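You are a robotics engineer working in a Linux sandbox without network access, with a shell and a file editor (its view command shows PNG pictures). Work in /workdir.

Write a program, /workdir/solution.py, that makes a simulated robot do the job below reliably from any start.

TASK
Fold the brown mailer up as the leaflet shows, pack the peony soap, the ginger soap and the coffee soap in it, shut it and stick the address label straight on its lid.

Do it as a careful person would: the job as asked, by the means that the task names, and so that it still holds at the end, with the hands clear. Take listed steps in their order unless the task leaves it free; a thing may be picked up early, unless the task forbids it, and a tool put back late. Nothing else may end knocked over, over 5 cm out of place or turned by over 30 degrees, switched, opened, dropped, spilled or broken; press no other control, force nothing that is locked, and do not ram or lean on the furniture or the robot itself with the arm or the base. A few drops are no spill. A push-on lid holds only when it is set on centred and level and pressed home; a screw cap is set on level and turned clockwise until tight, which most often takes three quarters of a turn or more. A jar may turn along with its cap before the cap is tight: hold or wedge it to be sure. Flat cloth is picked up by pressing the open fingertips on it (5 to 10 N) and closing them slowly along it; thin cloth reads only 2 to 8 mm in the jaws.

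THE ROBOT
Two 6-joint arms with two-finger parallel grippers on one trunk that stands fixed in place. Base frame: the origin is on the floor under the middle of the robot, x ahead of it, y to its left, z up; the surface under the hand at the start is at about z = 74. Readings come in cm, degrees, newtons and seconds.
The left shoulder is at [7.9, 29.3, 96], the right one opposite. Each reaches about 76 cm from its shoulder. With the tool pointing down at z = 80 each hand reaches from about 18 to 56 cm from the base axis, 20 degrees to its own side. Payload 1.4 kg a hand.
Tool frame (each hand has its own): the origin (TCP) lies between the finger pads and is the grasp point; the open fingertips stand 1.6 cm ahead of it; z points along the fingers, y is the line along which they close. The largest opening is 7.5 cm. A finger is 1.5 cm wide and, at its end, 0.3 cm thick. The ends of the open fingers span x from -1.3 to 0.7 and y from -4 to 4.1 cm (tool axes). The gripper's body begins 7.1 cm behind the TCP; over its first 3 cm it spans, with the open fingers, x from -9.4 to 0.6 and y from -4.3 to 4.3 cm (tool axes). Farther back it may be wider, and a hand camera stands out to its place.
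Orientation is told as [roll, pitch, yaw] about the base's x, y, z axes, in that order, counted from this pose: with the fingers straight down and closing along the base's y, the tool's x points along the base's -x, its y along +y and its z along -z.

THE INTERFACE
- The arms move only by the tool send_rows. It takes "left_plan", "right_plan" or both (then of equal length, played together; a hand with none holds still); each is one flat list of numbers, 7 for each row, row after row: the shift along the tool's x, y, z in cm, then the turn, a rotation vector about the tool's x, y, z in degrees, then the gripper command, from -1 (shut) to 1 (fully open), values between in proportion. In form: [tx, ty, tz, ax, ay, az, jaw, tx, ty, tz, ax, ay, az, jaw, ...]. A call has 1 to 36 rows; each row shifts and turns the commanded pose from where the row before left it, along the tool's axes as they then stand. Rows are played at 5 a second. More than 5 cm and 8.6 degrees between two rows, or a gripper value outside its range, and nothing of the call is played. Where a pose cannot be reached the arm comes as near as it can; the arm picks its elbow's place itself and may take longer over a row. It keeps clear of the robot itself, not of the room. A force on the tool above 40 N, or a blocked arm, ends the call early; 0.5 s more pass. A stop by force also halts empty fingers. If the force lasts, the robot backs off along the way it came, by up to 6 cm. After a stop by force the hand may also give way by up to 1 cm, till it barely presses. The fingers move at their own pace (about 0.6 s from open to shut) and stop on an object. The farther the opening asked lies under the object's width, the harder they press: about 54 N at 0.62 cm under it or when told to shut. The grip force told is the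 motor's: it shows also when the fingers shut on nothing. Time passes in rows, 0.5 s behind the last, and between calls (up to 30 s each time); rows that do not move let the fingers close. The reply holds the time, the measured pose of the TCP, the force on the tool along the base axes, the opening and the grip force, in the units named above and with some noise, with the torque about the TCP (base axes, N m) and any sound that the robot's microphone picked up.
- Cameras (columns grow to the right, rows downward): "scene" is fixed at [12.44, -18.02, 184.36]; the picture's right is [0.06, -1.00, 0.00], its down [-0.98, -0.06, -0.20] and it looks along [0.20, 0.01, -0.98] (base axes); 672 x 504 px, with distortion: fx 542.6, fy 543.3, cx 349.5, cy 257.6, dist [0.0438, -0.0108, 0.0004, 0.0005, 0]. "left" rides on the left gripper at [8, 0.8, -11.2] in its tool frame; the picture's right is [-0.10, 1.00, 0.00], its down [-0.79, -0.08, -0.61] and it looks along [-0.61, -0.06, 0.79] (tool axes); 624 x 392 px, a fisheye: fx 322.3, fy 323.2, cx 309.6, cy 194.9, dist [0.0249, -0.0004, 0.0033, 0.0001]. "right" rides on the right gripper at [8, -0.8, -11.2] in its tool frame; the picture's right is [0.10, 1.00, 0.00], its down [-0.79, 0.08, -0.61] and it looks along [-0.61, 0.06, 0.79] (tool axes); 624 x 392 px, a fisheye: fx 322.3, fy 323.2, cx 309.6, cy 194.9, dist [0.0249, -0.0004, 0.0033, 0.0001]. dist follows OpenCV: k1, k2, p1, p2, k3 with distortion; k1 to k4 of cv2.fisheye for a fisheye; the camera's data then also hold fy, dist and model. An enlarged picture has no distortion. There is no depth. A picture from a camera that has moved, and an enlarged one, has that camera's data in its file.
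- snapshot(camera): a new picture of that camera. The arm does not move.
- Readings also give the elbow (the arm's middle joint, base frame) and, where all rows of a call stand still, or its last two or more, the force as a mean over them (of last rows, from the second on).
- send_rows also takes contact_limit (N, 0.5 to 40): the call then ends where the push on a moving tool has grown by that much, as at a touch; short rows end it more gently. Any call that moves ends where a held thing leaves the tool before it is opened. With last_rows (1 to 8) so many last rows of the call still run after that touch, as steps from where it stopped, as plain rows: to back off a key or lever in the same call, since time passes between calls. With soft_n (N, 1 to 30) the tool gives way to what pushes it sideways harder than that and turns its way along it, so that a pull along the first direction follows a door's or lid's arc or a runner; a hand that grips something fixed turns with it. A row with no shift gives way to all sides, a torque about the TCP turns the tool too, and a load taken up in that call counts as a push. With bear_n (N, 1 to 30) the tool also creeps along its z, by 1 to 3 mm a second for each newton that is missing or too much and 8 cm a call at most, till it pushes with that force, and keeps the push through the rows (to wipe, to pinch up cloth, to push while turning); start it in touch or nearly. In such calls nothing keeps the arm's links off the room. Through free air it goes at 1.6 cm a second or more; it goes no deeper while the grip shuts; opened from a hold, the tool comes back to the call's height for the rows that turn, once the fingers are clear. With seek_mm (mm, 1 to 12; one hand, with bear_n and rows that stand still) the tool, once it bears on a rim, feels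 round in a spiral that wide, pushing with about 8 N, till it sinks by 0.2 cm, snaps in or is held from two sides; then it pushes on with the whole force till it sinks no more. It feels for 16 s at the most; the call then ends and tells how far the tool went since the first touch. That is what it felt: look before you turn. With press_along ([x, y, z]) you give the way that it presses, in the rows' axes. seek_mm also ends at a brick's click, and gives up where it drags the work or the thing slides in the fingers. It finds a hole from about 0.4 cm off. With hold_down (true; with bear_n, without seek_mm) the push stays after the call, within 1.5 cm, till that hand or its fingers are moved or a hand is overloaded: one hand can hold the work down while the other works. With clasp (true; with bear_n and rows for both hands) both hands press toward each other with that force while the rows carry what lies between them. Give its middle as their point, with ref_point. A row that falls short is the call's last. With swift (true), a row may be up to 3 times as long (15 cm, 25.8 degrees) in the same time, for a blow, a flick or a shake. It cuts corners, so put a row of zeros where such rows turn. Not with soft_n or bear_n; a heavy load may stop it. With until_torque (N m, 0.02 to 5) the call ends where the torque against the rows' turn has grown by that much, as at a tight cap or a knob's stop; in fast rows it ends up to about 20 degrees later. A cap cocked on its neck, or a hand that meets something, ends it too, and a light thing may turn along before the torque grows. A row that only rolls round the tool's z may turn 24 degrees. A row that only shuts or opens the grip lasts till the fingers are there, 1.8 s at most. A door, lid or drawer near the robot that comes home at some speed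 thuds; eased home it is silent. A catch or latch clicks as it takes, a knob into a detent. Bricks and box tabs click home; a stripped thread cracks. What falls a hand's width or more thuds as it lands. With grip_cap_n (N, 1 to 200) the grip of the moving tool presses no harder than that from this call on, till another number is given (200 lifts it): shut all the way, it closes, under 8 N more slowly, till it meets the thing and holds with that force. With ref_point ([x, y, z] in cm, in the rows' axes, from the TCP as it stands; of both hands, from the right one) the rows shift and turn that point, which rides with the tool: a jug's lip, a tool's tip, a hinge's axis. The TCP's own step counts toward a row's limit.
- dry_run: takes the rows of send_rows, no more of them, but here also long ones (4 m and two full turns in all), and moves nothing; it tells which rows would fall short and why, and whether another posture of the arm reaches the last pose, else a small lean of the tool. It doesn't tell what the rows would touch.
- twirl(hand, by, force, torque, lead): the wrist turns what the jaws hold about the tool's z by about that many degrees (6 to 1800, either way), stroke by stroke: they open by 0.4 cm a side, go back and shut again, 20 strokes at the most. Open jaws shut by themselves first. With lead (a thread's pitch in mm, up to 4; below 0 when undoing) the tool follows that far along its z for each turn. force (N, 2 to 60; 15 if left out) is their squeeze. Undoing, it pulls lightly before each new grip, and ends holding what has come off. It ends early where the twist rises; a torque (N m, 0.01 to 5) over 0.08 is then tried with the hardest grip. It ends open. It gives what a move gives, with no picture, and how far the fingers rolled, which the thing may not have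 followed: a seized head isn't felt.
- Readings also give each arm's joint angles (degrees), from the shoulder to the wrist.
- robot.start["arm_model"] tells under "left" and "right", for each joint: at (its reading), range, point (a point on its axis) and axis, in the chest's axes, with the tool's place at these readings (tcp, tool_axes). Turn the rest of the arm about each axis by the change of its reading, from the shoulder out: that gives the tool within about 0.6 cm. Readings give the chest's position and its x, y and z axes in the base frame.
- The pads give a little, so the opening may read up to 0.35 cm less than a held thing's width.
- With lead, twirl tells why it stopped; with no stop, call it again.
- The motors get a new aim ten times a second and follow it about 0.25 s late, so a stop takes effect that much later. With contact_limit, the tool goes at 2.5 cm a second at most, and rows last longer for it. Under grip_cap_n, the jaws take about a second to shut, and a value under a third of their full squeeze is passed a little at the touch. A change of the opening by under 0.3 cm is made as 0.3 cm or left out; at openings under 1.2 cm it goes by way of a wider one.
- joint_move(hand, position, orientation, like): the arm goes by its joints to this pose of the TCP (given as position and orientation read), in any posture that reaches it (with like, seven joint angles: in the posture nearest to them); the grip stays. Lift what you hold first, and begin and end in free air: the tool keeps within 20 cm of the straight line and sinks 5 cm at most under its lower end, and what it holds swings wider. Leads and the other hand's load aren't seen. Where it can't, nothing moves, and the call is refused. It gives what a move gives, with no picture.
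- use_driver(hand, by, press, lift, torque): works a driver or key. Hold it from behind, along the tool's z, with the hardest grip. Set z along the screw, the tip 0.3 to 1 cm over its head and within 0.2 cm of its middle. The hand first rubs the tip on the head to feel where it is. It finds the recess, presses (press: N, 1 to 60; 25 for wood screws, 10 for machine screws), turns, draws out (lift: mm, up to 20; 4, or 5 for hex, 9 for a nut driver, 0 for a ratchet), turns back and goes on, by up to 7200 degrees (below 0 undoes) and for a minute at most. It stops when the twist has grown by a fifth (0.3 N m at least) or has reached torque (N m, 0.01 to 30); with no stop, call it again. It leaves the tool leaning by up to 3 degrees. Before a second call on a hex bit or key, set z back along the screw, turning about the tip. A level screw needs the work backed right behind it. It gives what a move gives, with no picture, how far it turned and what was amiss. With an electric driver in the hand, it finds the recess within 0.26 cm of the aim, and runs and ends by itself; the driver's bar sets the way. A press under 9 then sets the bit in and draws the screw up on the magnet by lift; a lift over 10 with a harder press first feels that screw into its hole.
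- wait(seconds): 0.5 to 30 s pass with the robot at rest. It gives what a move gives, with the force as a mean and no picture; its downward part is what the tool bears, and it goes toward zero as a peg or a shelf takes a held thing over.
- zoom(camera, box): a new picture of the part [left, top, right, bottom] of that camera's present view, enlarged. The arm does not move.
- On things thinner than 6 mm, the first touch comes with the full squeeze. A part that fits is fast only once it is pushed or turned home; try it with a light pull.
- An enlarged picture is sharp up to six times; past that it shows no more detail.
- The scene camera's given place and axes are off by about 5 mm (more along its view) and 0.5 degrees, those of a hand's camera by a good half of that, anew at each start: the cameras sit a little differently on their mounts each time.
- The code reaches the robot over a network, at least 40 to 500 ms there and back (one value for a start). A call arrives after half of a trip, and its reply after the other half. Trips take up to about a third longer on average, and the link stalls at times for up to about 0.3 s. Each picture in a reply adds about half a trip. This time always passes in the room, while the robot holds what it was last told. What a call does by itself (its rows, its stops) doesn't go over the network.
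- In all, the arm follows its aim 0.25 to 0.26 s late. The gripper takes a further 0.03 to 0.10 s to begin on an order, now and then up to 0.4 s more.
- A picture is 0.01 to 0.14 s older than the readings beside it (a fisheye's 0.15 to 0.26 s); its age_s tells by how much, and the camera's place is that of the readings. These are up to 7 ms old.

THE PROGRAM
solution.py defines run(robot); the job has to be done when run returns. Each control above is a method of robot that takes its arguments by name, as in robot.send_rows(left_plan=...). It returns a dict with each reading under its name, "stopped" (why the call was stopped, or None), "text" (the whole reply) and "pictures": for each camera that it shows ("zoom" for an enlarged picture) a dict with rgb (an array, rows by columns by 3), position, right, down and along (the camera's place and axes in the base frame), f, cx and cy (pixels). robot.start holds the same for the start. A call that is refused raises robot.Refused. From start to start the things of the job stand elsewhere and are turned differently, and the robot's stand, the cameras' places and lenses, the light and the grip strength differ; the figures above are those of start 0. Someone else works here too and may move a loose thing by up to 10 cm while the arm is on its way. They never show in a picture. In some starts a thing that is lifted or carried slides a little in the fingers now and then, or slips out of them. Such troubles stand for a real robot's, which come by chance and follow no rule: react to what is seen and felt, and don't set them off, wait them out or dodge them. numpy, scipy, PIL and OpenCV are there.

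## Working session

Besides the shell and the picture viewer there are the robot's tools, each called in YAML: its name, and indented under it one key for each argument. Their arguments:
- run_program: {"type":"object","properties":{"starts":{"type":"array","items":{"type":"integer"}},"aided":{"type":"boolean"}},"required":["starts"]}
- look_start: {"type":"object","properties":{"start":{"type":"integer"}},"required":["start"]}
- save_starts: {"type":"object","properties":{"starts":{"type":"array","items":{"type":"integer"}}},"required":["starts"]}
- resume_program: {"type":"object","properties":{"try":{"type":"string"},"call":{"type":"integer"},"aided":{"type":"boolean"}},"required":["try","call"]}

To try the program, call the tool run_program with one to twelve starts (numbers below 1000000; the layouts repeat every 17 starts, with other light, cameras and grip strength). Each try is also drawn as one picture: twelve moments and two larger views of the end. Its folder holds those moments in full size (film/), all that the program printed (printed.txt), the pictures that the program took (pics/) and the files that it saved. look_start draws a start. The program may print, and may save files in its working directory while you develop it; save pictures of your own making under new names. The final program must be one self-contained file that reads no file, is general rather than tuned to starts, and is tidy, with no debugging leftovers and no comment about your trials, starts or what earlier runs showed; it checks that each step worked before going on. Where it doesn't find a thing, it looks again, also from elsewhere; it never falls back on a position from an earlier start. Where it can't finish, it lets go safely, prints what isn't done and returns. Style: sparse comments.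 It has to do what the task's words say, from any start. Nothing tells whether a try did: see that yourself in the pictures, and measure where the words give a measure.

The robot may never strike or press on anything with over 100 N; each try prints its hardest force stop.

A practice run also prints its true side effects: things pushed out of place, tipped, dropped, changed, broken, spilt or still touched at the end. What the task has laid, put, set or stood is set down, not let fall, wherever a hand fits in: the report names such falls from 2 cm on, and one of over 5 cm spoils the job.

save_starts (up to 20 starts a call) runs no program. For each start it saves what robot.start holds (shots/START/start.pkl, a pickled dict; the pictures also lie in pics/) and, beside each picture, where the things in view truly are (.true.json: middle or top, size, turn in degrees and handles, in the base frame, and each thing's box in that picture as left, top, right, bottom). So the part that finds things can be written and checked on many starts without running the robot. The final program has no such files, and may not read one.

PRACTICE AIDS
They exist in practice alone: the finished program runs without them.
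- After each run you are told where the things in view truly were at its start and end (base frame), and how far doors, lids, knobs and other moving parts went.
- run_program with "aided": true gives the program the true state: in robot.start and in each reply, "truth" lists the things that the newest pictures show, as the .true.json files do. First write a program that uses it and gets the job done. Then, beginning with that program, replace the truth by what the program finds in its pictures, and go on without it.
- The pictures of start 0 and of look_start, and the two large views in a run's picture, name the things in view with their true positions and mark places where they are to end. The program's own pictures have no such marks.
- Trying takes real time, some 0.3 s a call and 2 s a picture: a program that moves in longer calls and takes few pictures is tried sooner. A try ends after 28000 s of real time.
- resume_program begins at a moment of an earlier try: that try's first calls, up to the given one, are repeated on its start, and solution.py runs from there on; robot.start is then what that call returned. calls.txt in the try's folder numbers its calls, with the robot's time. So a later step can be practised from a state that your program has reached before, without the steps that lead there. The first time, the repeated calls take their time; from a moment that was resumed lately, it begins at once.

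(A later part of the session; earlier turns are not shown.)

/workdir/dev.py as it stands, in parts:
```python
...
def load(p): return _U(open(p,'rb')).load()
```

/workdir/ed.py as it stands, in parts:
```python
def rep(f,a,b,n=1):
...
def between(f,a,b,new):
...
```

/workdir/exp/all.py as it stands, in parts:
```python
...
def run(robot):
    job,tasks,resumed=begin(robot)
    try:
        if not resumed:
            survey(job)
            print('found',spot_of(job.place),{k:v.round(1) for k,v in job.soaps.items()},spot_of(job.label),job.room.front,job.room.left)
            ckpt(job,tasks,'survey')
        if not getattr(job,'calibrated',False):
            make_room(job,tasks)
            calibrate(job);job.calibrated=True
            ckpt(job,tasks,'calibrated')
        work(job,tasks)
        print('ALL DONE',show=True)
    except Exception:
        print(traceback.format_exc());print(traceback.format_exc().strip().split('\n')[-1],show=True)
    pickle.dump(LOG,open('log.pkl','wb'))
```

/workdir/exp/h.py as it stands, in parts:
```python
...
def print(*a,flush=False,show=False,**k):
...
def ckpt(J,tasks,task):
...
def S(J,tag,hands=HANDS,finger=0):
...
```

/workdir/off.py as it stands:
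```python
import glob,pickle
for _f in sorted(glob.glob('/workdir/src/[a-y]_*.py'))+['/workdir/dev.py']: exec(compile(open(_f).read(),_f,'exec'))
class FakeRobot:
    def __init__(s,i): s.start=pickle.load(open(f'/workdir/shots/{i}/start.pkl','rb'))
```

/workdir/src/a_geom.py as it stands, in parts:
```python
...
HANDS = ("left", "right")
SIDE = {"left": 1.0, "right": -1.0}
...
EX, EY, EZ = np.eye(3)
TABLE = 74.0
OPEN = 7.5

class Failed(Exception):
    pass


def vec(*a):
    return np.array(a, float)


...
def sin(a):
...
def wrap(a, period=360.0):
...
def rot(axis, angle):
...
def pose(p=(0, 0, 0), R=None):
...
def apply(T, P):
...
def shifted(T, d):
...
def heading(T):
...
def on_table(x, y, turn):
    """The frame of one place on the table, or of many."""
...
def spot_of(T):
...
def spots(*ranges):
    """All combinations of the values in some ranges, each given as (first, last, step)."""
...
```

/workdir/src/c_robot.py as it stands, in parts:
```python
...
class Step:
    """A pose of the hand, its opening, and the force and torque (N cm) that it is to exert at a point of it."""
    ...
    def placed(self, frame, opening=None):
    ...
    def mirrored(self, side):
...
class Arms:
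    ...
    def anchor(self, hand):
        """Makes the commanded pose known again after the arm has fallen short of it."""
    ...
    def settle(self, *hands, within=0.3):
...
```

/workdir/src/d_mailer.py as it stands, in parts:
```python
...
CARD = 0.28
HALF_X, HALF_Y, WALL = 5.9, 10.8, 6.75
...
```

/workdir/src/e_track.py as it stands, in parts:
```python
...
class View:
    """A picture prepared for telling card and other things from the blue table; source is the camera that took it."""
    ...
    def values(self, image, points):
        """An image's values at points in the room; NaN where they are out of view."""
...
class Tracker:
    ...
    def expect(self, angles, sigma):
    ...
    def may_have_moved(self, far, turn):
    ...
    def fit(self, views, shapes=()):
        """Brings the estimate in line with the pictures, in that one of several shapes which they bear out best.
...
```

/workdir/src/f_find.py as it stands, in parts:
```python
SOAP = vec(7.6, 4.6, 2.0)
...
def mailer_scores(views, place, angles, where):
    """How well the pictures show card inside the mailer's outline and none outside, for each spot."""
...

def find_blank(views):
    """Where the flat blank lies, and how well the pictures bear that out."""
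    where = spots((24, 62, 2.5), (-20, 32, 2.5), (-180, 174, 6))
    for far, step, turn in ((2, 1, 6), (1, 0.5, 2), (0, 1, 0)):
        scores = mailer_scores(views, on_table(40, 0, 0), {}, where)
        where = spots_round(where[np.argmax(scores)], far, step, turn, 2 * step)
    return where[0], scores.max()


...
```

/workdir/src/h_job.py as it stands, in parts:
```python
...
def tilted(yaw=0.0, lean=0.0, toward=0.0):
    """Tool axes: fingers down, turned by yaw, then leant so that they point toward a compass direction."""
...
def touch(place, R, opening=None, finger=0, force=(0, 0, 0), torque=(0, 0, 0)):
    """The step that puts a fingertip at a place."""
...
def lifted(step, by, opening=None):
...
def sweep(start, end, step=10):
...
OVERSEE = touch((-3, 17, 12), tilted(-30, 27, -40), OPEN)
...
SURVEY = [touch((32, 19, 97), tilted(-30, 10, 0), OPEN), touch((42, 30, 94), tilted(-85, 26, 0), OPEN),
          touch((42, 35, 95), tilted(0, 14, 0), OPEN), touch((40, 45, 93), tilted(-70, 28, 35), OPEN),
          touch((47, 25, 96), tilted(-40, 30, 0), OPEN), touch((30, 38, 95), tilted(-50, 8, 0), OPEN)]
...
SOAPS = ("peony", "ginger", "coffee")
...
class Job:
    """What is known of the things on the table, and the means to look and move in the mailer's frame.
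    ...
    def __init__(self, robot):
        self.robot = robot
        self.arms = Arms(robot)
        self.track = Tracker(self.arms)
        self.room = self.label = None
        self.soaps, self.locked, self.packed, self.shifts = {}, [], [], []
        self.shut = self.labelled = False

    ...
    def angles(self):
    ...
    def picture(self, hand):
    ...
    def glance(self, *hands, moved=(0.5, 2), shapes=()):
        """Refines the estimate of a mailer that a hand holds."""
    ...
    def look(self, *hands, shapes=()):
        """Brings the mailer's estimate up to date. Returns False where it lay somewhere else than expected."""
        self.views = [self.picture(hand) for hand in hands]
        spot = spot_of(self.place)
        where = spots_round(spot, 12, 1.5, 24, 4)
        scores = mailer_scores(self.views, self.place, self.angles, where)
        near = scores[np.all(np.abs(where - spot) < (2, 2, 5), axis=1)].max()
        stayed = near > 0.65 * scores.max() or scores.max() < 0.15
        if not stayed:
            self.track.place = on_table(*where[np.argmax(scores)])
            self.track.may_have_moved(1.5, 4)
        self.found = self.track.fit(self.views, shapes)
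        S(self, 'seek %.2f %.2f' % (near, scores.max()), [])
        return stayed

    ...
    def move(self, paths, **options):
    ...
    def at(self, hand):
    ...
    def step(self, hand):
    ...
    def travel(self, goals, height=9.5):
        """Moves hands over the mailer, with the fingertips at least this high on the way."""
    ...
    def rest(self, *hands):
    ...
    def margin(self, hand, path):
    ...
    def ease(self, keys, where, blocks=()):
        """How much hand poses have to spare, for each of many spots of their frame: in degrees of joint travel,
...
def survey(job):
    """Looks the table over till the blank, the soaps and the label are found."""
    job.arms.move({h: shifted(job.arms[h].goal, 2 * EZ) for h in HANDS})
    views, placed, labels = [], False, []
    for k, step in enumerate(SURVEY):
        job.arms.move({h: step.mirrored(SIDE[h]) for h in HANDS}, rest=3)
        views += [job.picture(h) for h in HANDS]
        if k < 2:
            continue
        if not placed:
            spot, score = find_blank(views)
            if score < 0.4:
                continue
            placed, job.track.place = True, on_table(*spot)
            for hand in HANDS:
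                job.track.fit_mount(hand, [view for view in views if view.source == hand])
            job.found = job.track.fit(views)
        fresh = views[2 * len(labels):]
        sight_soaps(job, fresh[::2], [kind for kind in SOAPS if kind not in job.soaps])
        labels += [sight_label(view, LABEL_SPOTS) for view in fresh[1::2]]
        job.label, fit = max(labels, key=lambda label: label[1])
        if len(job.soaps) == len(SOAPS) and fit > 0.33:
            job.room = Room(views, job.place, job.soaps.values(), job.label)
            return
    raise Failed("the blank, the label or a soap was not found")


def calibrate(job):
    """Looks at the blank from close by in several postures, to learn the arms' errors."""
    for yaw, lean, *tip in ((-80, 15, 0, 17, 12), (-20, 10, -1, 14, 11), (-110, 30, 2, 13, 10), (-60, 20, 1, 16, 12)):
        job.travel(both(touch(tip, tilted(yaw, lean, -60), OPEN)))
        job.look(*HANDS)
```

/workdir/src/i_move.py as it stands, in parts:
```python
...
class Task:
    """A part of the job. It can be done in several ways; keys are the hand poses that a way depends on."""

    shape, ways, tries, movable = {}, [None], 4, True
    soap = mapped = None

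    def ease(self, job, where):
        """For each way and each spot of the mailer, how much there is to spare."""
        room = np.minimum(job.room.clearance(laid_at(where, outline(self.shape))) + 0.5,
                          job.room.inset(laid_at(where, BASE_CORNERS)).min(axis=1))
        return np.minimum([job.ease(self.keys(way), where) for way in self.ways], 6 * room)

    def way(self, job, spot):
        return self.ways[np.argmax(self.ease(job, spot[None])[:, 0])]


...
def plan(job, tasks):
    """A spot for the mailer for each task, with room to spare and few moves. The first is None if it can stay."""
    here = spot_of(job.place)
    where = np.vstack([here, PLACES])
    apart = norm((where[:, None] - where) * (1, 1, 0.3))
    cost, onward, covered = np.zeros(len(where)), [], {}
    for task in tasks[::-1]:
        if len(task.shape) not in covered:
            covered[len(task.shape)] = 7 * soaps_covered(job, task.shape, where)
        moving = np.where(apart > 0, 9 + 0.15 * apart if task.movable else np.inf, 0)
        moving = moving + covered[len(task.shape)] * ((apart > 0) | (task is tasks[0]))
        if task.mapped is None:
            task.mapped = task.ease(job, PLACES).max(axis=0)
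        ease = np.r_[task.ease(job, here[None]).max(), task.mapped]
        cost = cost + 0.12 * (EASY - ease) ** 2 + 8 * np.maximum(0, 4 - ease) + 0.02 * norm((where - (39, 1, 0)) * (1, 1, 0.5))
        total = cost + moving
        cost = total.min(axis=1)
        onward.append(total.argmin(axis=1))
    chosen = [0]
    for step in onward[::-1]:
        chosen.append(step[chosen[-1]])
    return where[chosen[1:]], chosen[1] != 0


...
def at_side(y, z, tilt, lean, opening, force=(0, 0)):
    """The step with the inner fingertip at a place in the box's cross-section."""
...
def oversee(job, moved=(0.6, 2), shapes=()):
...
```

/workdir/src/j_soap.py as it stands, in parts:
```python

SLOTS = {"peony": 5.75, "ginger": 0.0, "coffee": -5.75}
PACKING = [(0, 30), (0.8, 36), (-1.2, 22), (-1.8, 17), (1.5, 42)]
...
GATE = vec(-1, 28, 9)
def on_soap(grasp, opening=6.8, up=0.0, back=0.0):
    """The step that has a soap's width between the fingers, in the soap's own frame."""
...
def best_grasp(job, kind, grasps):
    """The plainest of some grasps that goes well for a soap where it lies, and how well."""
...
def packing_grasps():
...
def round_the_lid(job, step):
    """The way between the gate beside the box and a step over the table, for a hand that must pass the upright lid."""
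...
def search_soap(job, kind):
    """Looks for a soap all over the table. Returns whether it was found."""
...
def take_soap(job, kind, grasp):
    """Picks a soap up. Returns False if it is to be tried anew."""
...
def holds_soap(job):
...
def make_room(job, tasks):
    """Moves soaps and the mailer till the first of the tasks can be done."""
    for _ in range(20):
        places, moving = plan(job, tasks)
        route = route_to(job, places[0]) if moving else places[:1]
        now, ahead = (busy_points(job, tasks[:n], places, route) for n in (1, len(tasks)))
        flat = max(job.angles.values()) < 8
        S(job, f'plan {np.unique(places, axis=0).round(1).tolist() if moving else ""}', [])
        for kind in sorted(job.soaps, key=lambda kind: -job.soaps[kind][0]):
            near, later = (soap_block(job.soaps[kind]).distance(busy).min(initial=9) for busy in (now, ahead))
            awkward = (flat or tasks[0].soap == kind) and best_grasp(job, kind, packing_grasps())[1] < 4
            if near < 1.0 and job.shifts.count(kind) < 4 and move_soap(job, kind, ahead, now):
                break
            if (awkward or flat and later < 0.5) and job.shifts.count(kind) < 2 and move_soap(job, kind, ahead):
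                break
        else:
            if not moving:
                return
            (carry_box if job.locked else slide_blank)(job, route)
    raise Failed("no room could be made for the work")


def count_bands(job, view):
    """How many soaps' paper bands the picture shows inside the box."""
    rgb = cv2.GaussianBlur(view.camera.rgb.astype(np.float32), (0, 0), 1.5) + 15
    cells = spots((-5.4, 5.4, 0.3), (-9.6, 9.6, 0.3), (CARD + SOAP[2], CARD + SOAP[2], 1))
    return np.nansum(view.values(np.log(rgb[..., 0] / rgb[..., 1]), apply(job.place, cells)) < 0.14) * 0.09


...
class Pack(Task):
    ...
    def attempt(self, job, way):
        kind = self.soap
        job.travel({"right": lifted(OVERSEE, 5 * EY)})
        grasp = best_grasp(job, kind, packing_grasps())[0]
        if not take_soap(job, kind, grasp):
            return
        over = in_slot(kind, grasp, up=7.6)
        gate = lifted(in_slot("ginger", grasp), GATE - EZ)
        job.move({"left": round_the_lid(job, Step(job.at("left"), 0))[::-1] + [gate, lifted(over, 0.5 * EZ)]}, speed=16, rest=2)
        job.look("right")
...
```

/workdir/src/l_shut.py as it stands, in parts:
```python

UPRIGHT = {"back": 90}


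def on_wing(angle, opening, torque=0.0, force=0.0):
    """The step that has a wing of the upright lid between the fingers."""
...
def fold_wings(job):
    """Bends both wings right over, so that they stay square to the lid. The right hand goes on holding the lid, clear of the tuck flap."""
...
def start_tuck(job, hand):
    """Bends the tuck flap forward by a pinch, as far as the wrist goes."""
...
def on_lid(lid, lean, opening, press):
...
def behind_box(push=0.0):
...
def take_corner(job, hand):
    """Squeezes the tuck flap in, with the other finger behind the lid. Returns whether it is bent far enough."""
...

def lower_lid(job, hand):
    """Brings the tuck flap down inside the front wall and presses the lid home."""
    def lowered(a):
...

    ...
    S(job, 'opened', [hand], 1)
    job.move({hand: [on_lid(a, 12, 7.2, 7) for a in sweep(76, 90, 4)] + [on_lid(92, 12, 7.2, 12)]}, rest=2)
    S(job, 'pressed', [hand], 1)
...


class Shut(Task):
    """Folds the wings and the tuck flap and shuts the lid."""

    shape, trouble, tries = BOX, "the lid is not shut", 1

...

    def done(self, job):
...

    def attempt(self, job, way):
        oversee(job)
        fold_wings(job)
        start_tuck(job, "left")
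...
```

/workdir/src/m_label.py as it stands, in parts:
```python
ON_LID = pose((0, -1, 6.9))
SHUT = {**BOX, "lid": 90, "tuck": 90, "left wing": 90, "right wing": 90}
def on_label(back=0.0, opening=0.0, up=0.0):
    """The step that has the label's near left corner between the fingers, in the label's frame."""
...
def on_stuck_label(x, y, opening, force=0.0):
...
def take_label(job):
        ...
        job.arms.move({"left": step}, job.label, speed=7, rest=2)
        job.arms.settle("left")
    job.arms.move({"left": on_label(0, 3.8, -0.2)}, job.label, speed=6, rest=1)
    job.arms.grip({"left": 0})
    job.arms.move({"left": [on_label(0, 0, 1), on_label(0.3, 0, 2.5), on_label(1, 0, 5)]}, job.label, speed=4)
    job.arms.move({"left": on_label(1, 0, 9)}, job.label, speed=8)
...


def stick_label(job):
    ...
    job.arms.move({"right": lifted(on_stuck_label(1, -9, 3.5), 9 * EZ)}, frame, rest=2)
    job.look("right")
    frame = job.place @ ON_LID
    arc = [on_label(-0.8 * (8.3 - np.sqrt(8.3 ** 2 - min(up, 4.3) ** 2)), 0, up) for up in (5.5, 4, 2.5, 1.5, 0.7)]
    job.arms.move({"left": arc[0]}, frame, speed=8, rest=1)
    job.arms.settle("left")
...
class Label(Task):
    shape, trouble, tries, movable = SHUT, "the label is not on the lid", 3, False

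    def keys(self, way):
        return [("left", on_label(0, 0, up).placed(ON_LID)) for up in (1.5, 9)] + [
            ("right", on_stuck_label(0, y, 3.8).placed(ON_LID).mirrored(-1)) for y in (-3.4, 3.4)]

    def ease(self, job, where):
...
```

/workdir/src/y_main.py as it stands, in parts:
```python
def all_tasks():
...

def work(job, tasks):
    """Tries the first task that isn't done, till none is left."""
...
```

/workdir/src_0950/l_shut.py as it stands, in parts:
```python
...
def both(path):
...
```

View /tmp/m.png

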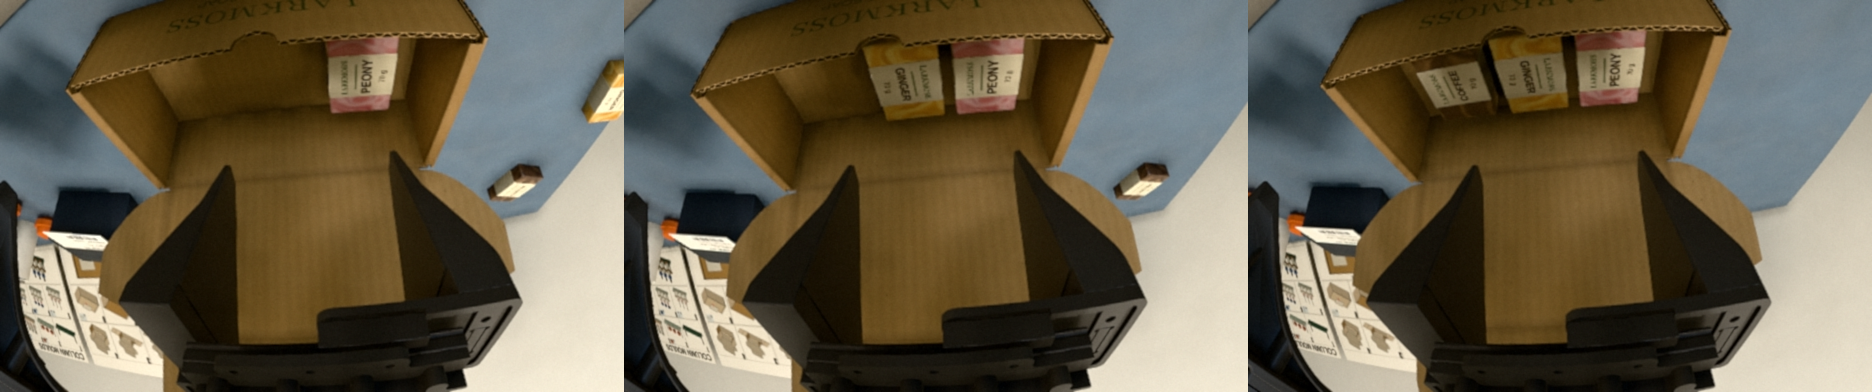

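```bash
cd /workdir; grep -h "^seek" runs/074_start*/printed.txt | awk '{print $3}' | sort -n | head -12 | tr '\n' ' '; cat ed.py build.sh; cat > /tmp/e.py <<'E'
exec(open('/workdir/ed.py').read())
f='src/j_soap.py'
rep(f,'SLOTS = {"peony": 5.75, "ginger": 0.0, "coffee": -5.75}','SLOTS = {"peony": 5.0, "ginger": 0.0, "coffee": -5.0}')
rep(f,'(carry_box if job.locked else slide_blank)(job, route)','(clasp_box if job.shut else carry_box if job.locked else slide_blank)(job, route)')
between(f,'def count_bands','BOX = {','''def slot_filled(job, view, kind):
    """Whether a picture shows a soap's paper band, paler than the card, at its place in the box."""
    rgb = cv2.GaussianBlur(view.camera.rgb.astype(np.float32), (0, 0), 1.5) + 15
    band = spots((-0.7, 2.3, 0.3), (-1.8, 1.8, 0.3), (2.3, 2.3, 1)) + SLOTS[kind] * EY
    wall = spots((HALF_X, HALF_X, 1), (-8, 8, 1), (3, 6, 1))
    band, wall = (view.values(np.log(rgb[..., 0] / rgb[..., 2]), apply(job.place, points)) for points in (band, wall))
    return np.mean(band < np.nanmedian(wall) - 0.25) > 0.3


def in_slot(kind, grasp, opening=0.0, up=0.0, aside=0.0):
    """The step that has a soap at its place in the box; the outer ones go in tilted, to keep the finger off the wall."""
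    y = SLOTS[kind]
    tilt = 10 * np.sign(y)
    frame = pose((0.8, y - aside * (y <= 0), CARD + SOAP[1] / 2 * sin(abs(tilt)) + up), rot(EX, tilt))
    return on_soap((*grasp[:2], 0, 0, 0), opening).placed(frame)


def set_in(job, kind, grasp):
    """Lowers the held soap beside its neighbour and closes the gap, so that the wings will pass the row."""
    for aside in (0.8, 1.5):
        job.move({"left": [in_slot(kind, grasp, 0, up, aside) for up in (5, 2.6)]}, speed=8, rest=1)
        job.arms.settle("left")
        way = ((1.6, aside), (0.9, aside), (0.5, aside), (0.3, 0.3), (0, 0), (-0.3, 0))
        job.move({"left": [in_slot(kind, grasp, 0, *point) for point in way]}, speed=5, rest=1)
        S(job, 'slot', ['left'])
        if job.at("left")[2, 3] < in_slot(kind, grasp, up=0.6).T[2, 3] or not holds_soap(job):
            break


''')
between(f,'        job.travel({"right": lifted(OVERSEE, 5 * EY)})\n        grasp = best','@@END@@','') if False else None
s=open(f).read()
i=s.index('        grasp = best_grasp(job, kind, packing_grasps())[0]\n        if not take_soap')
s=s[:i]+'''        grasps = [g for g in packing_grasps() if job.margin("left", [in_slot(kind, g, 0, up) for up in (0, 8)]) > 3]
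        grasp = best_grasp(job, kind, grasps or packing_grasps())[0]
        if not take_soap(job, kind, grasp):
            return
        over = in_slot(kind, grasp, 0, 8.1, 0.8)
        gate = lifted(in_slot("ginger", grasp), GATE - EZ)
        job.move({"left": round_the_lid(job, Step(job.at("left"), 0))[::-1] + [gate, over]}, speed=16, rest=2)
        job.look("right")
        if holds_soap(job):
            set_in(job, kind, grasp)
        kept = holds_soap(job)
        free = lifted(job.step("left"), -0.25 * (SLOTS[kind] <= 0) * EY, 5.3)
        job.move({"left": [free] * 3 + [lifted(free, 2.2 * EZ), lifted(over, EZ, 5.3)]}, speed=10, grip_cap_n=200)
        job.travel({"left": touch((-2, 2, 11), tilted(0, 26, 0), OPEN)})
        job.look("left")
        S(job, f'filled {slot_filled(job, job.views[0], kind)}', [])
        if slot_filled(job, job.views[0], kind) or not search_soap(job, kind) and kept:
            job.packed.append(kind)
            job.soaps.pop(kind, None)
        elif kind not in job.soaps:
            raise Failed(f"the {kind} soap slipped and was not found")
'''
open(f,'w').write(s)

f='src/i_move.py'
s=open(f).read()
s+='''

def beside_box(away=0.0, push=0.0):
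    return at_side(HALF_Y + 0.3 + away, 3.8, 22, 14, 0, (-push, 0))


def clasp_box(job, route):
    """Slides the shut box along a route between the two hands."""
    job.travel(both(lifted(beside_box(2), 6 * EZ)))
    job.move(both([beside_box(1.5), beside_box(0.3), beside_box(), beside_box(0, 6)]), speed=8, rest=1)
    job.arms.move({h: [beside_box(0, 6).mirrored(SIDE[h]).placed(on_table(*spot)) for spot in route[6::6]] for h in HANDS},
                  speed=7, spin=15, rest=2)
    job.track.place = on_table(*route[-1])
    job.move(both([beside_box(), beside_box(2), lifted(beside_box(2), 6 * EZ)]), speed=10)
    oversee(job, (1, 3))
'''
open(f,'w').write(s)
rep(f,'shape, ways, tries, movable = {}, [None], 4, True','shape, ways, tries = {}, [None], 4')
rep(f,'''        moving = np.where(apart > 0, 9 + 0.15 * apart if task.movable else np.inf, 0)
        moving = moving + covered[len(task.shape)] * ((apart > 0) | (task is tasks[0]))
''','''        moving = (apart > 0) * (9 + 0.15 * apart) + covered[len(task.shape)] * ((apart > 0) | (task is tasks[0]))
''')

f='src/l_shut.py'
between(f,'''    job.move({hand: [on_lid(a, 12, 7.2, 7) for a in sweep(76''','class Shut','''    job.move({other: lifted(behind_box(), vec(1, 10, 10))}, speed=15)
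    press_home(job, hand, 76, 12)


def press_home(job, hand, start, press):
    job.move({hand: [on_lid(a, 12, 7.2, 7) for a in sweep(start, 90, 4)] + [on_lid(92, 12, 7.2, press)]}, speed=8, rest=2)
    S(job, 'pressed', [hand], 1)
    job.move({hand: [on_lid(90, 12, 7.2, 3), lifted(on_lid(90, 12, 7.2, 0), 7 * EZ)]}, speed=10)


def sight_lid(job):
    """Measures how far down the lid is."""
    job.travel(both(LID_VIEW), height=13)
    job.track.expect({"lid": 91, "tuck": 88, "left wing": 102, "right wing": 102}, 1)
    job.track.may_have_moved(1.5, 4)
    tucked = [{"lid": a, "tuck": np.interp(a, (TUCKED, 91), (106, 88))} for a in np.arange(91, TUCKED, -3)]
    job.look(*HANDS, shapes=tucked + [{"lid": a, "tuck": tuck} for a in np.arange(0, TUCKED, 4) for tuck in (30, 45, 60)])


''')
rep(f,'lower_lid(job, hand):\n    """Brings the tuck flap down inside the front wall and presses the lid home."""','lower_lid(job, hand):\n    """Brings the tuck flap down inside the front wall, with the other hand behind the box, and presses the lid home."""')
rep(f,'UPRIGHT = {"back": 90}\n','UPRIGHT = {"back": 90}\nTUCKED = 60\nLID_VIEW = touch((1, 15, 18), tilted(-85, 31, -88), OPEN)\n')
rep(f,'"the lid is not shut", 1','"the lid is not shut", 3')
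s=open(f).read()
i=s.index('        oversee(job)\n        fold_wings(job)')
s=s[:i]+'''        if job.angles["lid"] > TUCKED:
            job.travel({"left": lifted(on_lid(job.angles["lid"], 12, 7.2, 0), 2 * EZ)})
            press_home(job, "left", job.angles["lid"], 20)
        elif job.angles["left wing"] < 80:
            oversee(job)
            fold_wings(job)
            start_tuck(job, "left")
            ckpt(job, [], 'tuck')
            if not any(take_corner(job, "left") for _ in range(3)):
                raise Failed("the tuck flap would not bend")
            ckpt(job, [], 'corner')
            lower_lid(job, "left")
        sight_lid(job)
        job.shut = job.angles["lid"] > 86
'''
open(f,'w').write(s)

f='src/m_label.py'
rep(f,'shape, trouble, tries, movable = SHUT, "the label is not on the lid", 3, False','shape, trouble, tries = SHUT, "the label is not on the lid", 4')
rep(f,'''        return [("left", on_label(0, 0, up).placed(ON_LID)) for up in (1.5, 9)] + [
            ("right", on_stuck_label(0, y, 3.8).placed(ON_LID).mirrored(-1)) for y in (-3.4, 3.4)]
''','''        left = [on_label(0, 0, up).placed(ON_LID) for up in (1.5, 9)]
        right = [on_stuck_label(0, y, 3.8).placed(ON_LID).mirrored(-1) for y in (-3.4, 3.4)]
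        return [("left", step) for step in left] + [("right", step) for step in right] + list(both(beside_box(2)).items())
''')
rep(f,'''    job.look("right")
    frame = job.place @ ON_LID
''','''    job.look("right")
    ckpt(job, [], 'held')
    frame = job.place @ ON_LID
''')
rep(f,'''    job.arms.settle("left")
    job.arms.move({"left": arc}, frame, speed=3, rest=2)
''','''    job.arms.settle("left")
    job.glance("right", moved=(0.1, 0.3))
    job.arms.move({"left": arc}, frame, speed=3, rest=2)
''')
E
python3 /tmp/e.py; grep -n "def between" -A6 ed.py; sed -n '/^def slot_filled/,/^class Pack/p' src/j_soap.py | tail -12
```

```text
0.30 0.32 0.34 0.34 0.34 0.35 0.36 0.36 0.36 0.36 0.36 0.36 def rep(f,a,b,n=1):
    p='/workdir/src/'+f+'.py';s=open(p).read()
    assert s.count(a)==n,(f,a[:60],s.count(a))
    open(p,'w').write(s.replace(a,b))
def between(f,a,b,new):
    p='/workdir/src/'+f+'.py';s=open(p).read()
    i=s.index(a);j=s.index(b,i) if b else len(s)
    open(p,'w').write(s[:i]+new+s[j:])
#!/bin/bash
# build.sh exp/file.py [resume checkpoint] : sources + dev helpers + experiment -> solution.py
cd /workdir; cat src/[a-y]_*.py dev.py exp/h.py $1 > solution.py; python3 -m py_compile solution.py
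if [ -n "$2" ]; then echo $2 > resume.txt; else rm -f resume.txt; fi
5:def between(f,a,b,new):
6-    p='/workdir/src/'+f+'.py';s=open(p).read()
7-    i=s.index(a);j=s.index(b,i) if b else len(s)
8-    open(p,'w').write(s[:i]+new+s[j:])Traceback (most recent call last):
  File "/tmp/e.py", line 3, in <module>
    rep(f,'SLOTS = {"peony": 5.75, "ginger": 0.0, "coffee": -5.75}','SLOTS = {"peony": 5.0, "ginger": 0.0, "coffee": -5.0}')
    ~~~^^^^^^^^^^^^^^^^^^^^^^^^^^^^^^^^^^^^^^^^^^^^^^^^^^^^^^^^^^^^^^^^^^^^^^^^^^^^^^^^^^^^^^^^^^^^^^^^^^^^^^^^^^^^^^^^^^^^^
  File "<string>", line 2, in rep
FileNotFoundError: [Errno 2] No such file or directory: '/workdir/src/src/j_soap.py.py'
```

```bash
cd /workdir; python3 - <<'E'
s=open('ed.py').read()
s=s.replace("p='/workdir/src/'+f+'.py'","p=f if f.endswith('.py') else '/workdir/src/'+f+'.py'")
open('ed.py','w').write(s)
E
python3 /tmp/e.py; cat > /tmp/e2.py <<'E'
exec(open('/workdir/ed.py').read())
rep('a_geom','''class Failed(Exception):
    pass
''','''class Failed(Exception):
    """The job can't be finished."""


class Lost(Exception):
    """The mailer is not in the pictures."""
''')
rep('h_job','''        stayed = near > 0.65 * scores.max() or scores.max() < 0.15
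''','''        if scores.max() < 0.1:
            raise Lost
        stayed = near > 0.65 * scores.max() or scores.max() < 0.2
''')
rep('f_find','''def find_blank(views):
    """Where the flat blank lies, and how well the pictures bear that out."""''','''def find_mailer(views, angles):
    """Where the mailer lies, and how well the pictures bear that out."""''')
rep('f_find','mailer_scores(views, on_table(40, 0, 0), {}, where)','mailer_scores(views, on_table(40, 0, 0), angles, where)')
rep('h_job','find_blank(views)','find_mailer(views, {})')
between('y_main','def work',None,'''def free_hands(job):
    """Sets down a soap that is held, lets go of everything and lifts the hands clear."""
    arms = job.arms
    for hand in HANDS:
        arms.anchor(hand)
    if arms["left"].step.opening == 0 and holds_soap(job):
        T = arms["left"].at
        arms.move({"left": shifted(T, (TABLE + 1.5 - T[2, 3]) * EZ)}, speed=5, contact_limit=10)
    loose = {h: Step(arms[h].at, min(OPEN, arms[h].width + 2)) for h in HANDS}
    arms.move({h: [step] * 3 + [lifted(step, EZ * max(2, TABLE + 16 - step.T[2, 3]))] for h, step in loose.items()},
              speed=8, grip_cap_n=200)
    arms.move({h: Step(shifted(arms[h].goal, SIDE[h] * 6 * EY), OPEN) for h in HANDS})


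def search_mailer(job):
    """Looks for the mailer from high up, from one place after another."""
    views = []
    for step in SURVEY[1:]:
        job.arms.move({h: lifted(step, 6 * EZ).mirrored(SIDE[h]) for h in HANDS}, rest=3)
        views += [job.picture(h) for h in HANDS]
        spot, score = find_mailer(views, job.angles)
        if score > 0.4 and abs(wrap(spot[2] - heading(job.place))) < 60:
            job.track.place = on_table(*spot)
            job.track.may_have_moved(1.5, 4)
            job.track.fit(views)
            return
    raise Failed("the mailer was not found")


def work(job, tasks):
    """Tries the first task that isn't done, till none is left."""
    while todo := [task for task in tasks if not task.done(job)]:
        task = todo[0]
        if task.tries == 0:
            raise Failed(task.trouble)
        task.tries -= 1
        try:
            make_room(job, todo)
            if not job.calibrated:
                calibrate(job)
                ckpt(job, tasks, 'calibrated')
            way = task.way(job, spot_of(job.place))
            S(job, f'* {task.trouble} way {[w is way for w in task.ways].index(True)} ease {task.ease(job, spot_of(job.place)[None]).max():.0f} at {spot_of(job.place)}', [])
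            task.attempt(job, way)
        except (Lost, job.robot.Refused):
            S(job, '!! ' + __import__("traceback").format_exc(), [])
            free_hands(job)
            search_mailer(job)
        ckpt(job, tasks, task)


def run(robot):
    job, tasks = Job(robot), all_tasks()
    try:
        survey(job)
        work(job, tasks)
        job.rest(*HANDS)
        print("The mailer is folded, packed, shut and labelled.")
    except (Failed, robot.Refused) as trouble:
        print(f"Not finished: {trouble}.")
        for task in tasks:
            if not task.done(job):
                print("Not done:", task.trouble)
        free_hands(job)
''')
rep('h_job','self.shut = self.labelled = False','self.calibrated = self.shut = self.labelled = False')
rep('h_job','''        job.travel(both(touch(tip, tilted(yaw, lean, -60), OPEN)))
        job.look(*HANDS)
''','''        job.travel(both(touch(tip, tilted(yaw, lean, -60), OPEN)))
        job.look(*HANDS)
    job.calibrated = True
''')
s=open('exp/all.py').read()
i=s.index("        if not getattr");j=s.index("        work(job")
s=s[:i]+s[j:]
s=s.replace("        print('ALL DONE'","        job.rest(*HANDS)\n        print('ALL DONE'")
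open('exp/all.py','w').write(s)
E
python3 /tmp/e2.py; ./build.sh exp/all.py; cat > /tmp/t.py <<'E'
exec(open('/workdir/off.py').read())
import glob,builtins,time
P=builtins.print
for f in ['runs/074_start1/look_%d.pkl'%k for k in (248,265,281)]:
    d=load(f)
    T=d['track'];v=View('left',d['raw']['left'],T.arms);T.fit([v])
    J=Job.__new__(Job);J.track=T
    P([slot_filled(J,v,k) for k in SOAPS])
E
python3 /tmp/t.py
```

```text
[np.True_, np.False_, np.False_]
[np.True_, np.True_, np.False_]
[np.True_, np.True_, np.True_]
```

run_program:
  starts: [0,3,4,6]
  aided: true

```text
start 0: the program ran to its end; ended at 699 s after 320 calls; force stops 6, the hardest at 41 N; side effects: none; picture: runs/086_start0/film.png
truly, at the start (base frame, cm): brown mailer middle [45.0, -3.6, 74.1], turned -120.0 degrees; peony soap middle [26.4, 17.3, 75.0], turned 1.0 degrees; brown mailer inside top [45.4, -3.8, 74.3], turned -120.0 degrees; ginger soap middle [38.5, 25.2, 75.0], turned -83.0 degrees; coffee soap middle [50.2, 24.1, 75.0], turned 161.0 degrees; address label middle [28.6, -42.6, 81.6], turned -104.0 degrees; brown mailer left front ear middle [43.8, 12.4, 74.1], turned to -0.0 degrees (shut 90.0, open 0.0); brown mailer right front ear middle [30.5, -10.3, 74.1], turned to -0.0 degrees (shut 90.0, open 0.0); brown mailer right wall top middle [35.9, -19.1, 74.1], turned to 0.0 degrees (shut 90.0, open 0.0); brown mailer right outer wall middle [37.8, -15.9, 74.1], turned to -0.0 degrees (shut 90.0, open 0.0); brown mailer front wall middle [37.0, 1.1, 74.1], turned to 0.0 degrees (shut 90.0, open 0.0); brown mailer right inner wall middle [34.0, -22.3, 74.1], turned to 0.0 degrees (shut 90.0, open 0.0); brown mailer left outer wall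 middle [52.3, 8.7, 74.1], turned to -0.0 degrees (shut 90.0, open 0.0); brown mailer left wall top middle [54.1, 11.9, 74.1], turned to 0.0 degrees (shut 90.0, open 0.0); brown mailer left inner wall middle [56.0, 15.1, 74.1], turned to 0.0 degrees (shut 90.0, open 0.0); brown mailer right back ear middle [46.3, -19.6, 74.1], turned to 0.0 degrees (shut 90.0, open 0.0)
truly, at the end (base frame, cm): brown mailer middle [35.9, -2.1, 77.4], turned -96.0 degrees; peony soap middle [26.3, 15.4, 75.0], turned 83.0 degrees; brown mailer inside top [36.3, -2.1, 77.3], turned -96.0 degrees; ginger soap middle [30.0, 25.7, 75.0], turned 60.0 degrees; coffee soap middle [49.6, 28.1, 75.0], turned -180.0 degrees; address label middle [28.6, -42.6, 81.6], turned -104.0 degrees; brown mailer left inner wall middle [41.8, 11.2, 84.5], turned to 68.9 degrees (shut 90.0, open 0.0); brown mailer left wall top middle [40.3, 13.0, 81.9], turned to 5.4 degrees (shut 90.0, open 0.0); brown mailer left front ear middle [35.8, 8.4, 82.2], turned to 92.2 degrees (shut 90.0, open 0.0); brown mailer left outer wall middle [38.6, 10.8, 79.5], turned to 49.7 degrees (shut 90.0, open 0.0); brown mailer right front ear middle [33.8, -12.4, 82.2], turned to 90.0 degrees (shut 90.0, open 0.0); brown mailer right inner wall middle [34.6, -23.4, 78.7], turned to 24.6 degrees (shut 90.0, open 0.0); brown mailer right wall top middle [34.2, -20.0, 77.5], turned to -0.0 degrees (shut 90.0, open 0.0); brown mailer right outer wall middle [34.5, -16.3, 77.4], turned to 0.6 degrees (shut 90.0, open 0.0); brown mailer right back ear middle [43.0, -13.3, 76.8], turned to 90.1 degrees (shut 90.0, open 0.0); brown mailer left back ear middle [45.1, 8.1, 76.7], turned to 77.5 degrees (shut 90.0, open 0.0)
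truly, parts that move: brown mailer left front ear turns from 90 (shut) to 0 (open) degrees: -0 at the start, -78.2 to 172 on the way, 92.2 at the end; brown mailer right front ear turns from 90 (shut) to 0 (open) degrees: -0 at the start, -78.2 to 172 on the way, 90 at the end; brown mailer right wall top turns from 90 (shut) to 0 (open) degrees: 0 at the start, -0.6 to 2.2 on the way, -0 at the end; brown mailer right outer wall turns from 90 (shut) to 0 (open) degrees: -0 at the start, -0.1 to 4.9 on the way, 0.6 at the end; brown mailer front wall turns from 90 (shut) to 0 (open) degrees: 0 at the start, 0 to 161.5 on the way, 85.2 at the end; brown mailer right inner wall turns from 90 (shut) to 0 (open) degrees: 0 at the start, 0 to 58.2 on the way, 24.6 at the end; brown mailer left outer wall turns from 90 (shut) to 0 (open) degrees: -0 at the start, -0.1 to 93 on the way, 49.7 at the end; brown mailer left wall top turns from 90 (shut) to 0 (open) degrees: 0 at the start, -0.7 to 16.5 on the way, 5.4 at the end
<run_path>.Failed: the left side did not lock

start 3: the program ran to its end; ended at 844 s after 407 calls; force stops 0; side effects: none; picture: runs/086_start3/film.png
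truly, at the start (base frame, cm): brown mailer middle [41.8, 7.2, 74.1], turned -102.0 degrees; peony soap middle [40.3, 41.7, 75.0], turned -148.0 degrees; brown mailer inside top [42.2, 7.1, 74.3], turned -102.0 degrees; ginger soap middle [63.7, 36.7, 75.0], turned 29.0 degrees; coffee soap middle [35.3, 30.9, 75.0], turned -54.0 degrees; address label middle [38.8, -25.7, 81.6], turned -98.0 degrees; brown mailer right front ear middle [30.1, -3.8, 74.1], turned to -0.0 degrees (shut 90.0, open 0.0); brown mailer left front ear middle [35.6, 21.9, 74.1], turned to -0.0 degrees (shut 90.0, open 0.0); brown mailer right outer wall middle [38.9, -6.8, 74.1], turned to -0.0 degrees (shut 90.0, open 0.0); brown mailer right wall top middle [38.1, -10.4, 74.1], turned to 0.0 degrees (shut 90.0, open 0.0); brown mailer front wall middle [32.8, 9.1, 74.1], turned to 0.0 degrees (shut 90.0, open 0.0); brown mailer right inner wall middle [37.3, -14.0, 74.1], turned to 0.0 degrees (shut 90.0, open 0.0); brown mailer left wall top middle [45.6, 24.7, 74.1], turned to 0.0 degrees (shut 90.0, open 0.0); brown mailer left outer wall middle [44.8, 21.1, 74.1], turned to -0.0 degrees (shut 90.0, open 0.0); brown mailer left inner wall middle [46.4, 28.3, 74.1], turned to 0.0 degrees (shut 90.0, open 0.0); brown mailer right back ear middle [48.1, -7.6, 74.1], turned to 0.0 degrees (shut 90.0, open 0.0)
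truly, at the end (base frame, cm): address label middle [38.1, 1.6, 81.0], turned -91.0 degrees; foot bung middle [39.0, -40.5, 75.7], turned -90.0 degrees; label feeder middle [44.1, -26.4, 77.7], turned -98.0 degrees; mould pipe middle [39.0, -50.0, 79.5], turned 0.0 degrees; brown mailer left wall top middle [37.5, 13.3, 81.0], turned to 85.8 degrees (shut 90.0, open 0.0); foot bung middle [48.5, -40.5, 75.7], turned -90.0 degrees; brown mailer left outer wall middle [37.6, 13.7, 77.6], turned to 89.6 degrees (shut 90.0, open 0.0); mould pipe middle [48.5, -50.0, 79.5], turned 0.0 degrees; brown mailer left inner wall middle [37.5, 12.9, 77.7], turned to 93.6 degrees (shut 90.0, open 0.0); brown mailer left lid wing middle [37.7, 11.9, 78.3], turned to 103.1 degrees (shut 90.0, open 0.0); brown mailer right wall top middle [37.2, -7.7, 81.0], turned to 87.1 degrees (shut 90.0, open 0.0); brown mailer right outer wall middle [37.2, -8.0, 77.6], turned to 89.6 degrees (shut 90.0, open 0.0); foot bung middle [58.0, -40.5, 75.7], turned -90.0 degrees; brown mailer right inner wall middle [37.2, -7.3, 77.6], turned to 92.3 degrees (shut 90.0, open 0.0); mould pipe middle [58.0, -50.0, 79.5], turned 0.0 degrees; brown mailer lid middle [37.4, 2.8, 80.7], turned to 91.4 degrees (shut 90.0, open 0.0)
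truly, parts that move: brown mailer right front ear turns from 90 (shut) to 0 (open) degrees: -0 at the start, -76.9 to 172 on the way, 89.5 at the end; brown mailer left front ear turns from 90 (shut) to 0 (open) degrees: -0 at the start, -76.9 to 172 on the way, 89.5 at the end; brown mailer right outer wall turns from 90 (shut) to 0 (open) degrees: -0 at the start, -0.1 to 90.4 on the way, 89.6 at the end; brown mailer right wall top turns from 90 (shut) to 0 (open) degrees: 0 at the start, -0.6 to 89.8 on the way, 87.1 at the end; brown mailer front wall turns from 90 (shut) to 0 (open) degrees: 0 at the start, 0 to 161.3 on the way, 89.4 at the end; brown mailer right inner wall turns from 90 (shut) to 0 (open) degrees: 0 at the start, 0 to 123.8 on the way, 92.3 at the end; brown mailer left wall top turns from 90 (shut) to 0 (open) degrees: 0 at the start, -0.9 to 91.3 on the way, 85.8 at the end; brown mailer left outer wall turns from 90 (shut) to 0 (open) degrees: -0 at the start, -0.1 to 90.6 on the way, 89.6 at the end
ALL DONE

start 4: the program ran to its end; ended at 726 s after 334 calls; force stops 0; side effects: none; picture: runs/086_start4/film.png
truly, at the start (base frame, cm): brown mailer middle [42.6, 8.1, 74.1], turned -72.0 degrees; peony soap middle [34.9, 39.2, 75.0], turned -101.0 degrees; brown mailer inside top [43.0, 8.3, 74.3], turned -72.0 degrees; ginger soap middle [45.6, 38.6, 75.0], turned 83.0 degrees; coffee soap middle [60.7, 37.3, 75.0], turned -105.0 degrees; address label middle [54.9, -25.2, 81.6], turned -90.0 degrees; brown mailer left inner wall middle [35.8, 28.7, 74.1], turned to 0.0 degrees (shut 90.0, open 0.0); brown mailer left wall top middle [36.9, 25.2, 74.1], turned to 0.0 degrees (shut 90.0, open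 0.0); brown mailer front wall middle [33.8, 5.2, 74.1], turned to 0.0 degrees (shut 90.0, open 0.0); brown mailer left outer wall middle [38.1, 21.6, 74.1], turned to -0.0 degrees (shut 90.0, open 0.0); brown mailer left front ear middle [29.8, 17.7, 74.1], turned to -0.0 degrees (shut 90.0, open 0.0); brown mailer right front ear middle [38.1, -7.2, 74.1], turned to -0.0 degrees (shut 90.0, open 0.0); brown mailer left back ear middle [47.2, 23.5, 74.1], turned to 0.0 degrees (shut 90.0, open 0.0); brown mailer right outer wall middle [47.1, -5.4, 74.1], turned to -0.0 degrees (shut 90.0, open 0.0); brown mailer right wall top middle [48.3, -8.9, 74.1], turned to 0.0 degrees (shut 90.0, open 0.0); brown mailer left lid wing middle [56.3, 25.6, 74.1], turned to 0.0 degrees (shut 90.0, open 0.0)
truly, at the end (base frame, cm): brown mailer middle [39.5, 4.1, 74.1], turned -91.0 degrees; peony soap middle [40.1, 9.5, 75.3], turned 177.0 degrees; brown mailer inside top [39.9, 4.1, 74.3], turned -91.0 degrees; ginger soap middle [40.3, 3.8, 75.3], turned -1.0 degrees; coffee soap middle [60.7, 37.3, 75.0], turned -105.0 degrees; address label middle [54.9, -25.2, 81.6], turned -90.0 degrees; brown mailer left lid wing middle [45.8, 16.3, 86.7], turned to 0.1 degrees (shut 90.0, open 0.0); foot bung middle [39.0, -40.5, 75.7], turned -90.0 degrees; mould pipe middle [39.0, -50.0, 79.5], turned 0.0 degrees; brown mailer left wall top middle [39.6, 14.6, 81.0], turned to 76.9 degrees (shut 90.0, open 0.0); foot bung middle [48.5, -40.5, 75.7], turned -90.0 degrees; brown mailer left outer wall middle [39.6, 15.0, 77.6], turned to 89.7 degrees (shut 90.0, open 0.0); mould pipe middle [48.5, -50.0, 79.5], turned 0.0 degrees; brown mailer left inner wall middle [39.6, 14.2,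 77.8], turned to 102.3 degrees (shut 90.0, open 0.0); brown mailer right lid wing middle [45.7, -8.2, 86.7], turned to -1.4 degrees (shut 90.0, open 0.0); brown mailer tuck flap middle [46.0, 4.0, 95.5], turned to -0.0 degrees (shut 90.0, open 0.0)
truly, parts that move: brown mailer left inner wall turns from 90 (shut) to 0 (open) degrees: 0 at the start, -0.1 to 124.3 on the way, 102.3 at the end; brown mailer left wall top turns from 90 (shut) to 0 (open) degrees: 0 at the start, -0.6 to 81.8 on the way, 76.9 at the end; brown mailer front wall turns from 90 (shut) to 0 (open) degrees: 0 at the start, 0 to 161.5 on the way, 89.2 at the end; brown mailer left outer wall turns from 90 (shut) to 0 (open) degrees: -0 at the start, -0.1 to 91 on the way, 89.7 at the end; brown mailer left front ear turns from 90 (shut) to 0 (open) degrees: -0 at the start, -78.3 to 172 on the way, 89.5 at the end; brown mailer right front ear turns from 90 (shut) to 0 (open) degrees: -0 at the start, -78.3 to 172 on the way, 89.5 at the end; brown mailer left back ear turns from 90 (shut) to 0 (open) degrees: 0 at the start, 0 to 172 on the way, 89.5 at the end; brown mailer right outer wall turns from 90 (shut) to 0 (open) degrees: -0 at the start, -0.1 to 90.4 on the way, 89.6 at the end
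<run_path>.Failed: the coffee soap is not packed

start 6: the program ran to its end; ended at 672 s after 318 calls; force stops 0; side effects: none; picture: runs/086_start6/film.png
truly, at the start (base frame, cm): brown mailer middle [44.6, 1.8, 74.1], turned -101.0 degrees; peony soap middle [36.8, 26.9, 75.0], turned -116.0 degrees; brown mailer inside top [45.0, 1.8, 74.3], turned -101.0 degrees; ginger soap middle [47.1, 33.7, 75.0], turned -72.0 degrees; coffee soap middle [57.7, 28.0, 75.0], turned -156.0 degrees; address label middle [44.0, -31.9, 81.6], turned -94.0 degrees; brown mailer left front ear middle [38.1, 16.5, 74.1], turned to -0.0 degrees (shut 90.0, open 0.0); brown mailer right front ear middle [33.1, -9.3, 74.1], turned to -0.0 degrees (shut 90.0, open 0.0); brown mailer left inner wall middle [48.7, 23.1, 74.1], turned to 0.0 degrees (shut 90.0, open 0.0); brown mailer left wall top middle [48.0, 19.5, 74.1], turned to 0.0 degrees (shut 90.0, open 0.0); brown mailer left outer wall middle [47.3, 15.8, 74.1], turned to -0.0 degrees (shut 90.0, open 0.0); brown mailer front wall middle [35.5, 3.6, 74.1], turned to 0.0 degrees (shut 90.0, open 0.0); brown mailer right outer wall middle [41.9, -12.1, 74.1], turned to -0.0 degrees (shut 90.0, open 0.0); brown mailer right wall top middle [41.2, -15.8, 74.1], turned to 0.0 degrees (shut 90.0, open 0.0); brown mailer right inner wall middle [40.5, -19.4, 74.1], turned to 0.0 degrees (shut 90.0, open 0.0); brown mailer left back ear middle [56.1, 13.0, 74.1], turned to 0.0 degrees (shut 90.0, open 0.0)
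truly, at the end (base frame, cm): brown mailer middle [35.4, 6.0, 77.2], turned -95.0 degrees; peony soap middle [35.3, 38.2, 75.0], turned -165.0 degrees; ginger soap middle [47.4, 38.2, 75.0], turned -180.0 degrees; coffee soap middle [56.7, 34.4, 75.0], turned -180.0 degrees; address label middle [44.0, -31.9, 81.6], turned -94.0 degrees; brown mailer left front ear middle [34.9, 16.5, 82.0], turned to 92.1 degrees (shut 90.0, open 0.0); brown mailer right front ear middle [33.3, -4.3, 82.0], turned to 91.2 degrees (shut 90.0, open 0.0); brown mailer right inner wall middle [34.5, -15.3, 78.4], turned to 23.7 degrees (shut 90.0, open 0.0); brown mailer right wall top middle [34.0, -11.9, 77.2], turned to 0.0 degrees (shut 90.0, open 0.0); brown mailer left inner wall middle [37.9, 27.3, 78.4], turned to 23.8 degrees (shut 90.0, open 0.0); brown mailer left wall top middle [36.9, 24.0, 77.2], turned to 0.1 degrees (shut 90.0, open 0.0); brown mailer right outer wall middle [34.3, -8.2, 77.2], turned to 0.8 degrees (shut 90.0, open 0.0); brown mailer left outer wall middle [36.6, 20.2, 77.2], turned to 0.4 degrees (shut 90.0, open 0.0); brown mailer left back ear middle [44.6, 15.8, 76.8], turned to 90.3 degrees (shut 90.0, open 0.0); brown mailer right back ear middle [42.9, -5.1, 76.8], turned to 89.5 degrees (shut 90.0, open 0.0); brown mailer front wall middle [31.8, 6.3, 83.2], turned to 84.9 degrees (shut 90.0, open 0.0)
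truly, parts that move: brown mailer left front ear turns from 90 (shut) to 0 (open) degrees: -0 at the start, -78.5 to 172 on the way, 92.1 at the end; brown mailer right front ear turns from 90 (shut) to 0 (open) degrees: -0 at the start, -78.5 to 172 on the way, 91.2 at the end; brown mailer left inner wall turns from 90 (shut) to 0 (open) degrees: 0 at the start, 0 to 57.6 on the way, 23.8 at the end; brown mailer left wall top turns from 90 (shut) to 0 (open) degrees: 0 at the start, -0.5 to 2.5 on the way, 0.1 at the end; brown mailer left outer wall turns from 90 (shut) to 0 (open) degrees: -0 at the start, -0.1 to 2.9 on the way, 0.4 at the end; brown mailer front wall turns from 90 (shut) to 0 (open) degrees: 0 at the start, 0 to 161.6 on the way, 84.9 at the end; brown mailer right outer wall turns from 90 (shut) to 0 (open) degrees: -0 at the start, -0.1 to 1.2 on the way, 0.8 at the end; brown mailer right wall top turns from 90 (shut) to 0 (open) degrees: 0 at the start, -0.6 to 2.7 on the way, 0 at the end
<run_path>.Failed: the left side did not lock
```

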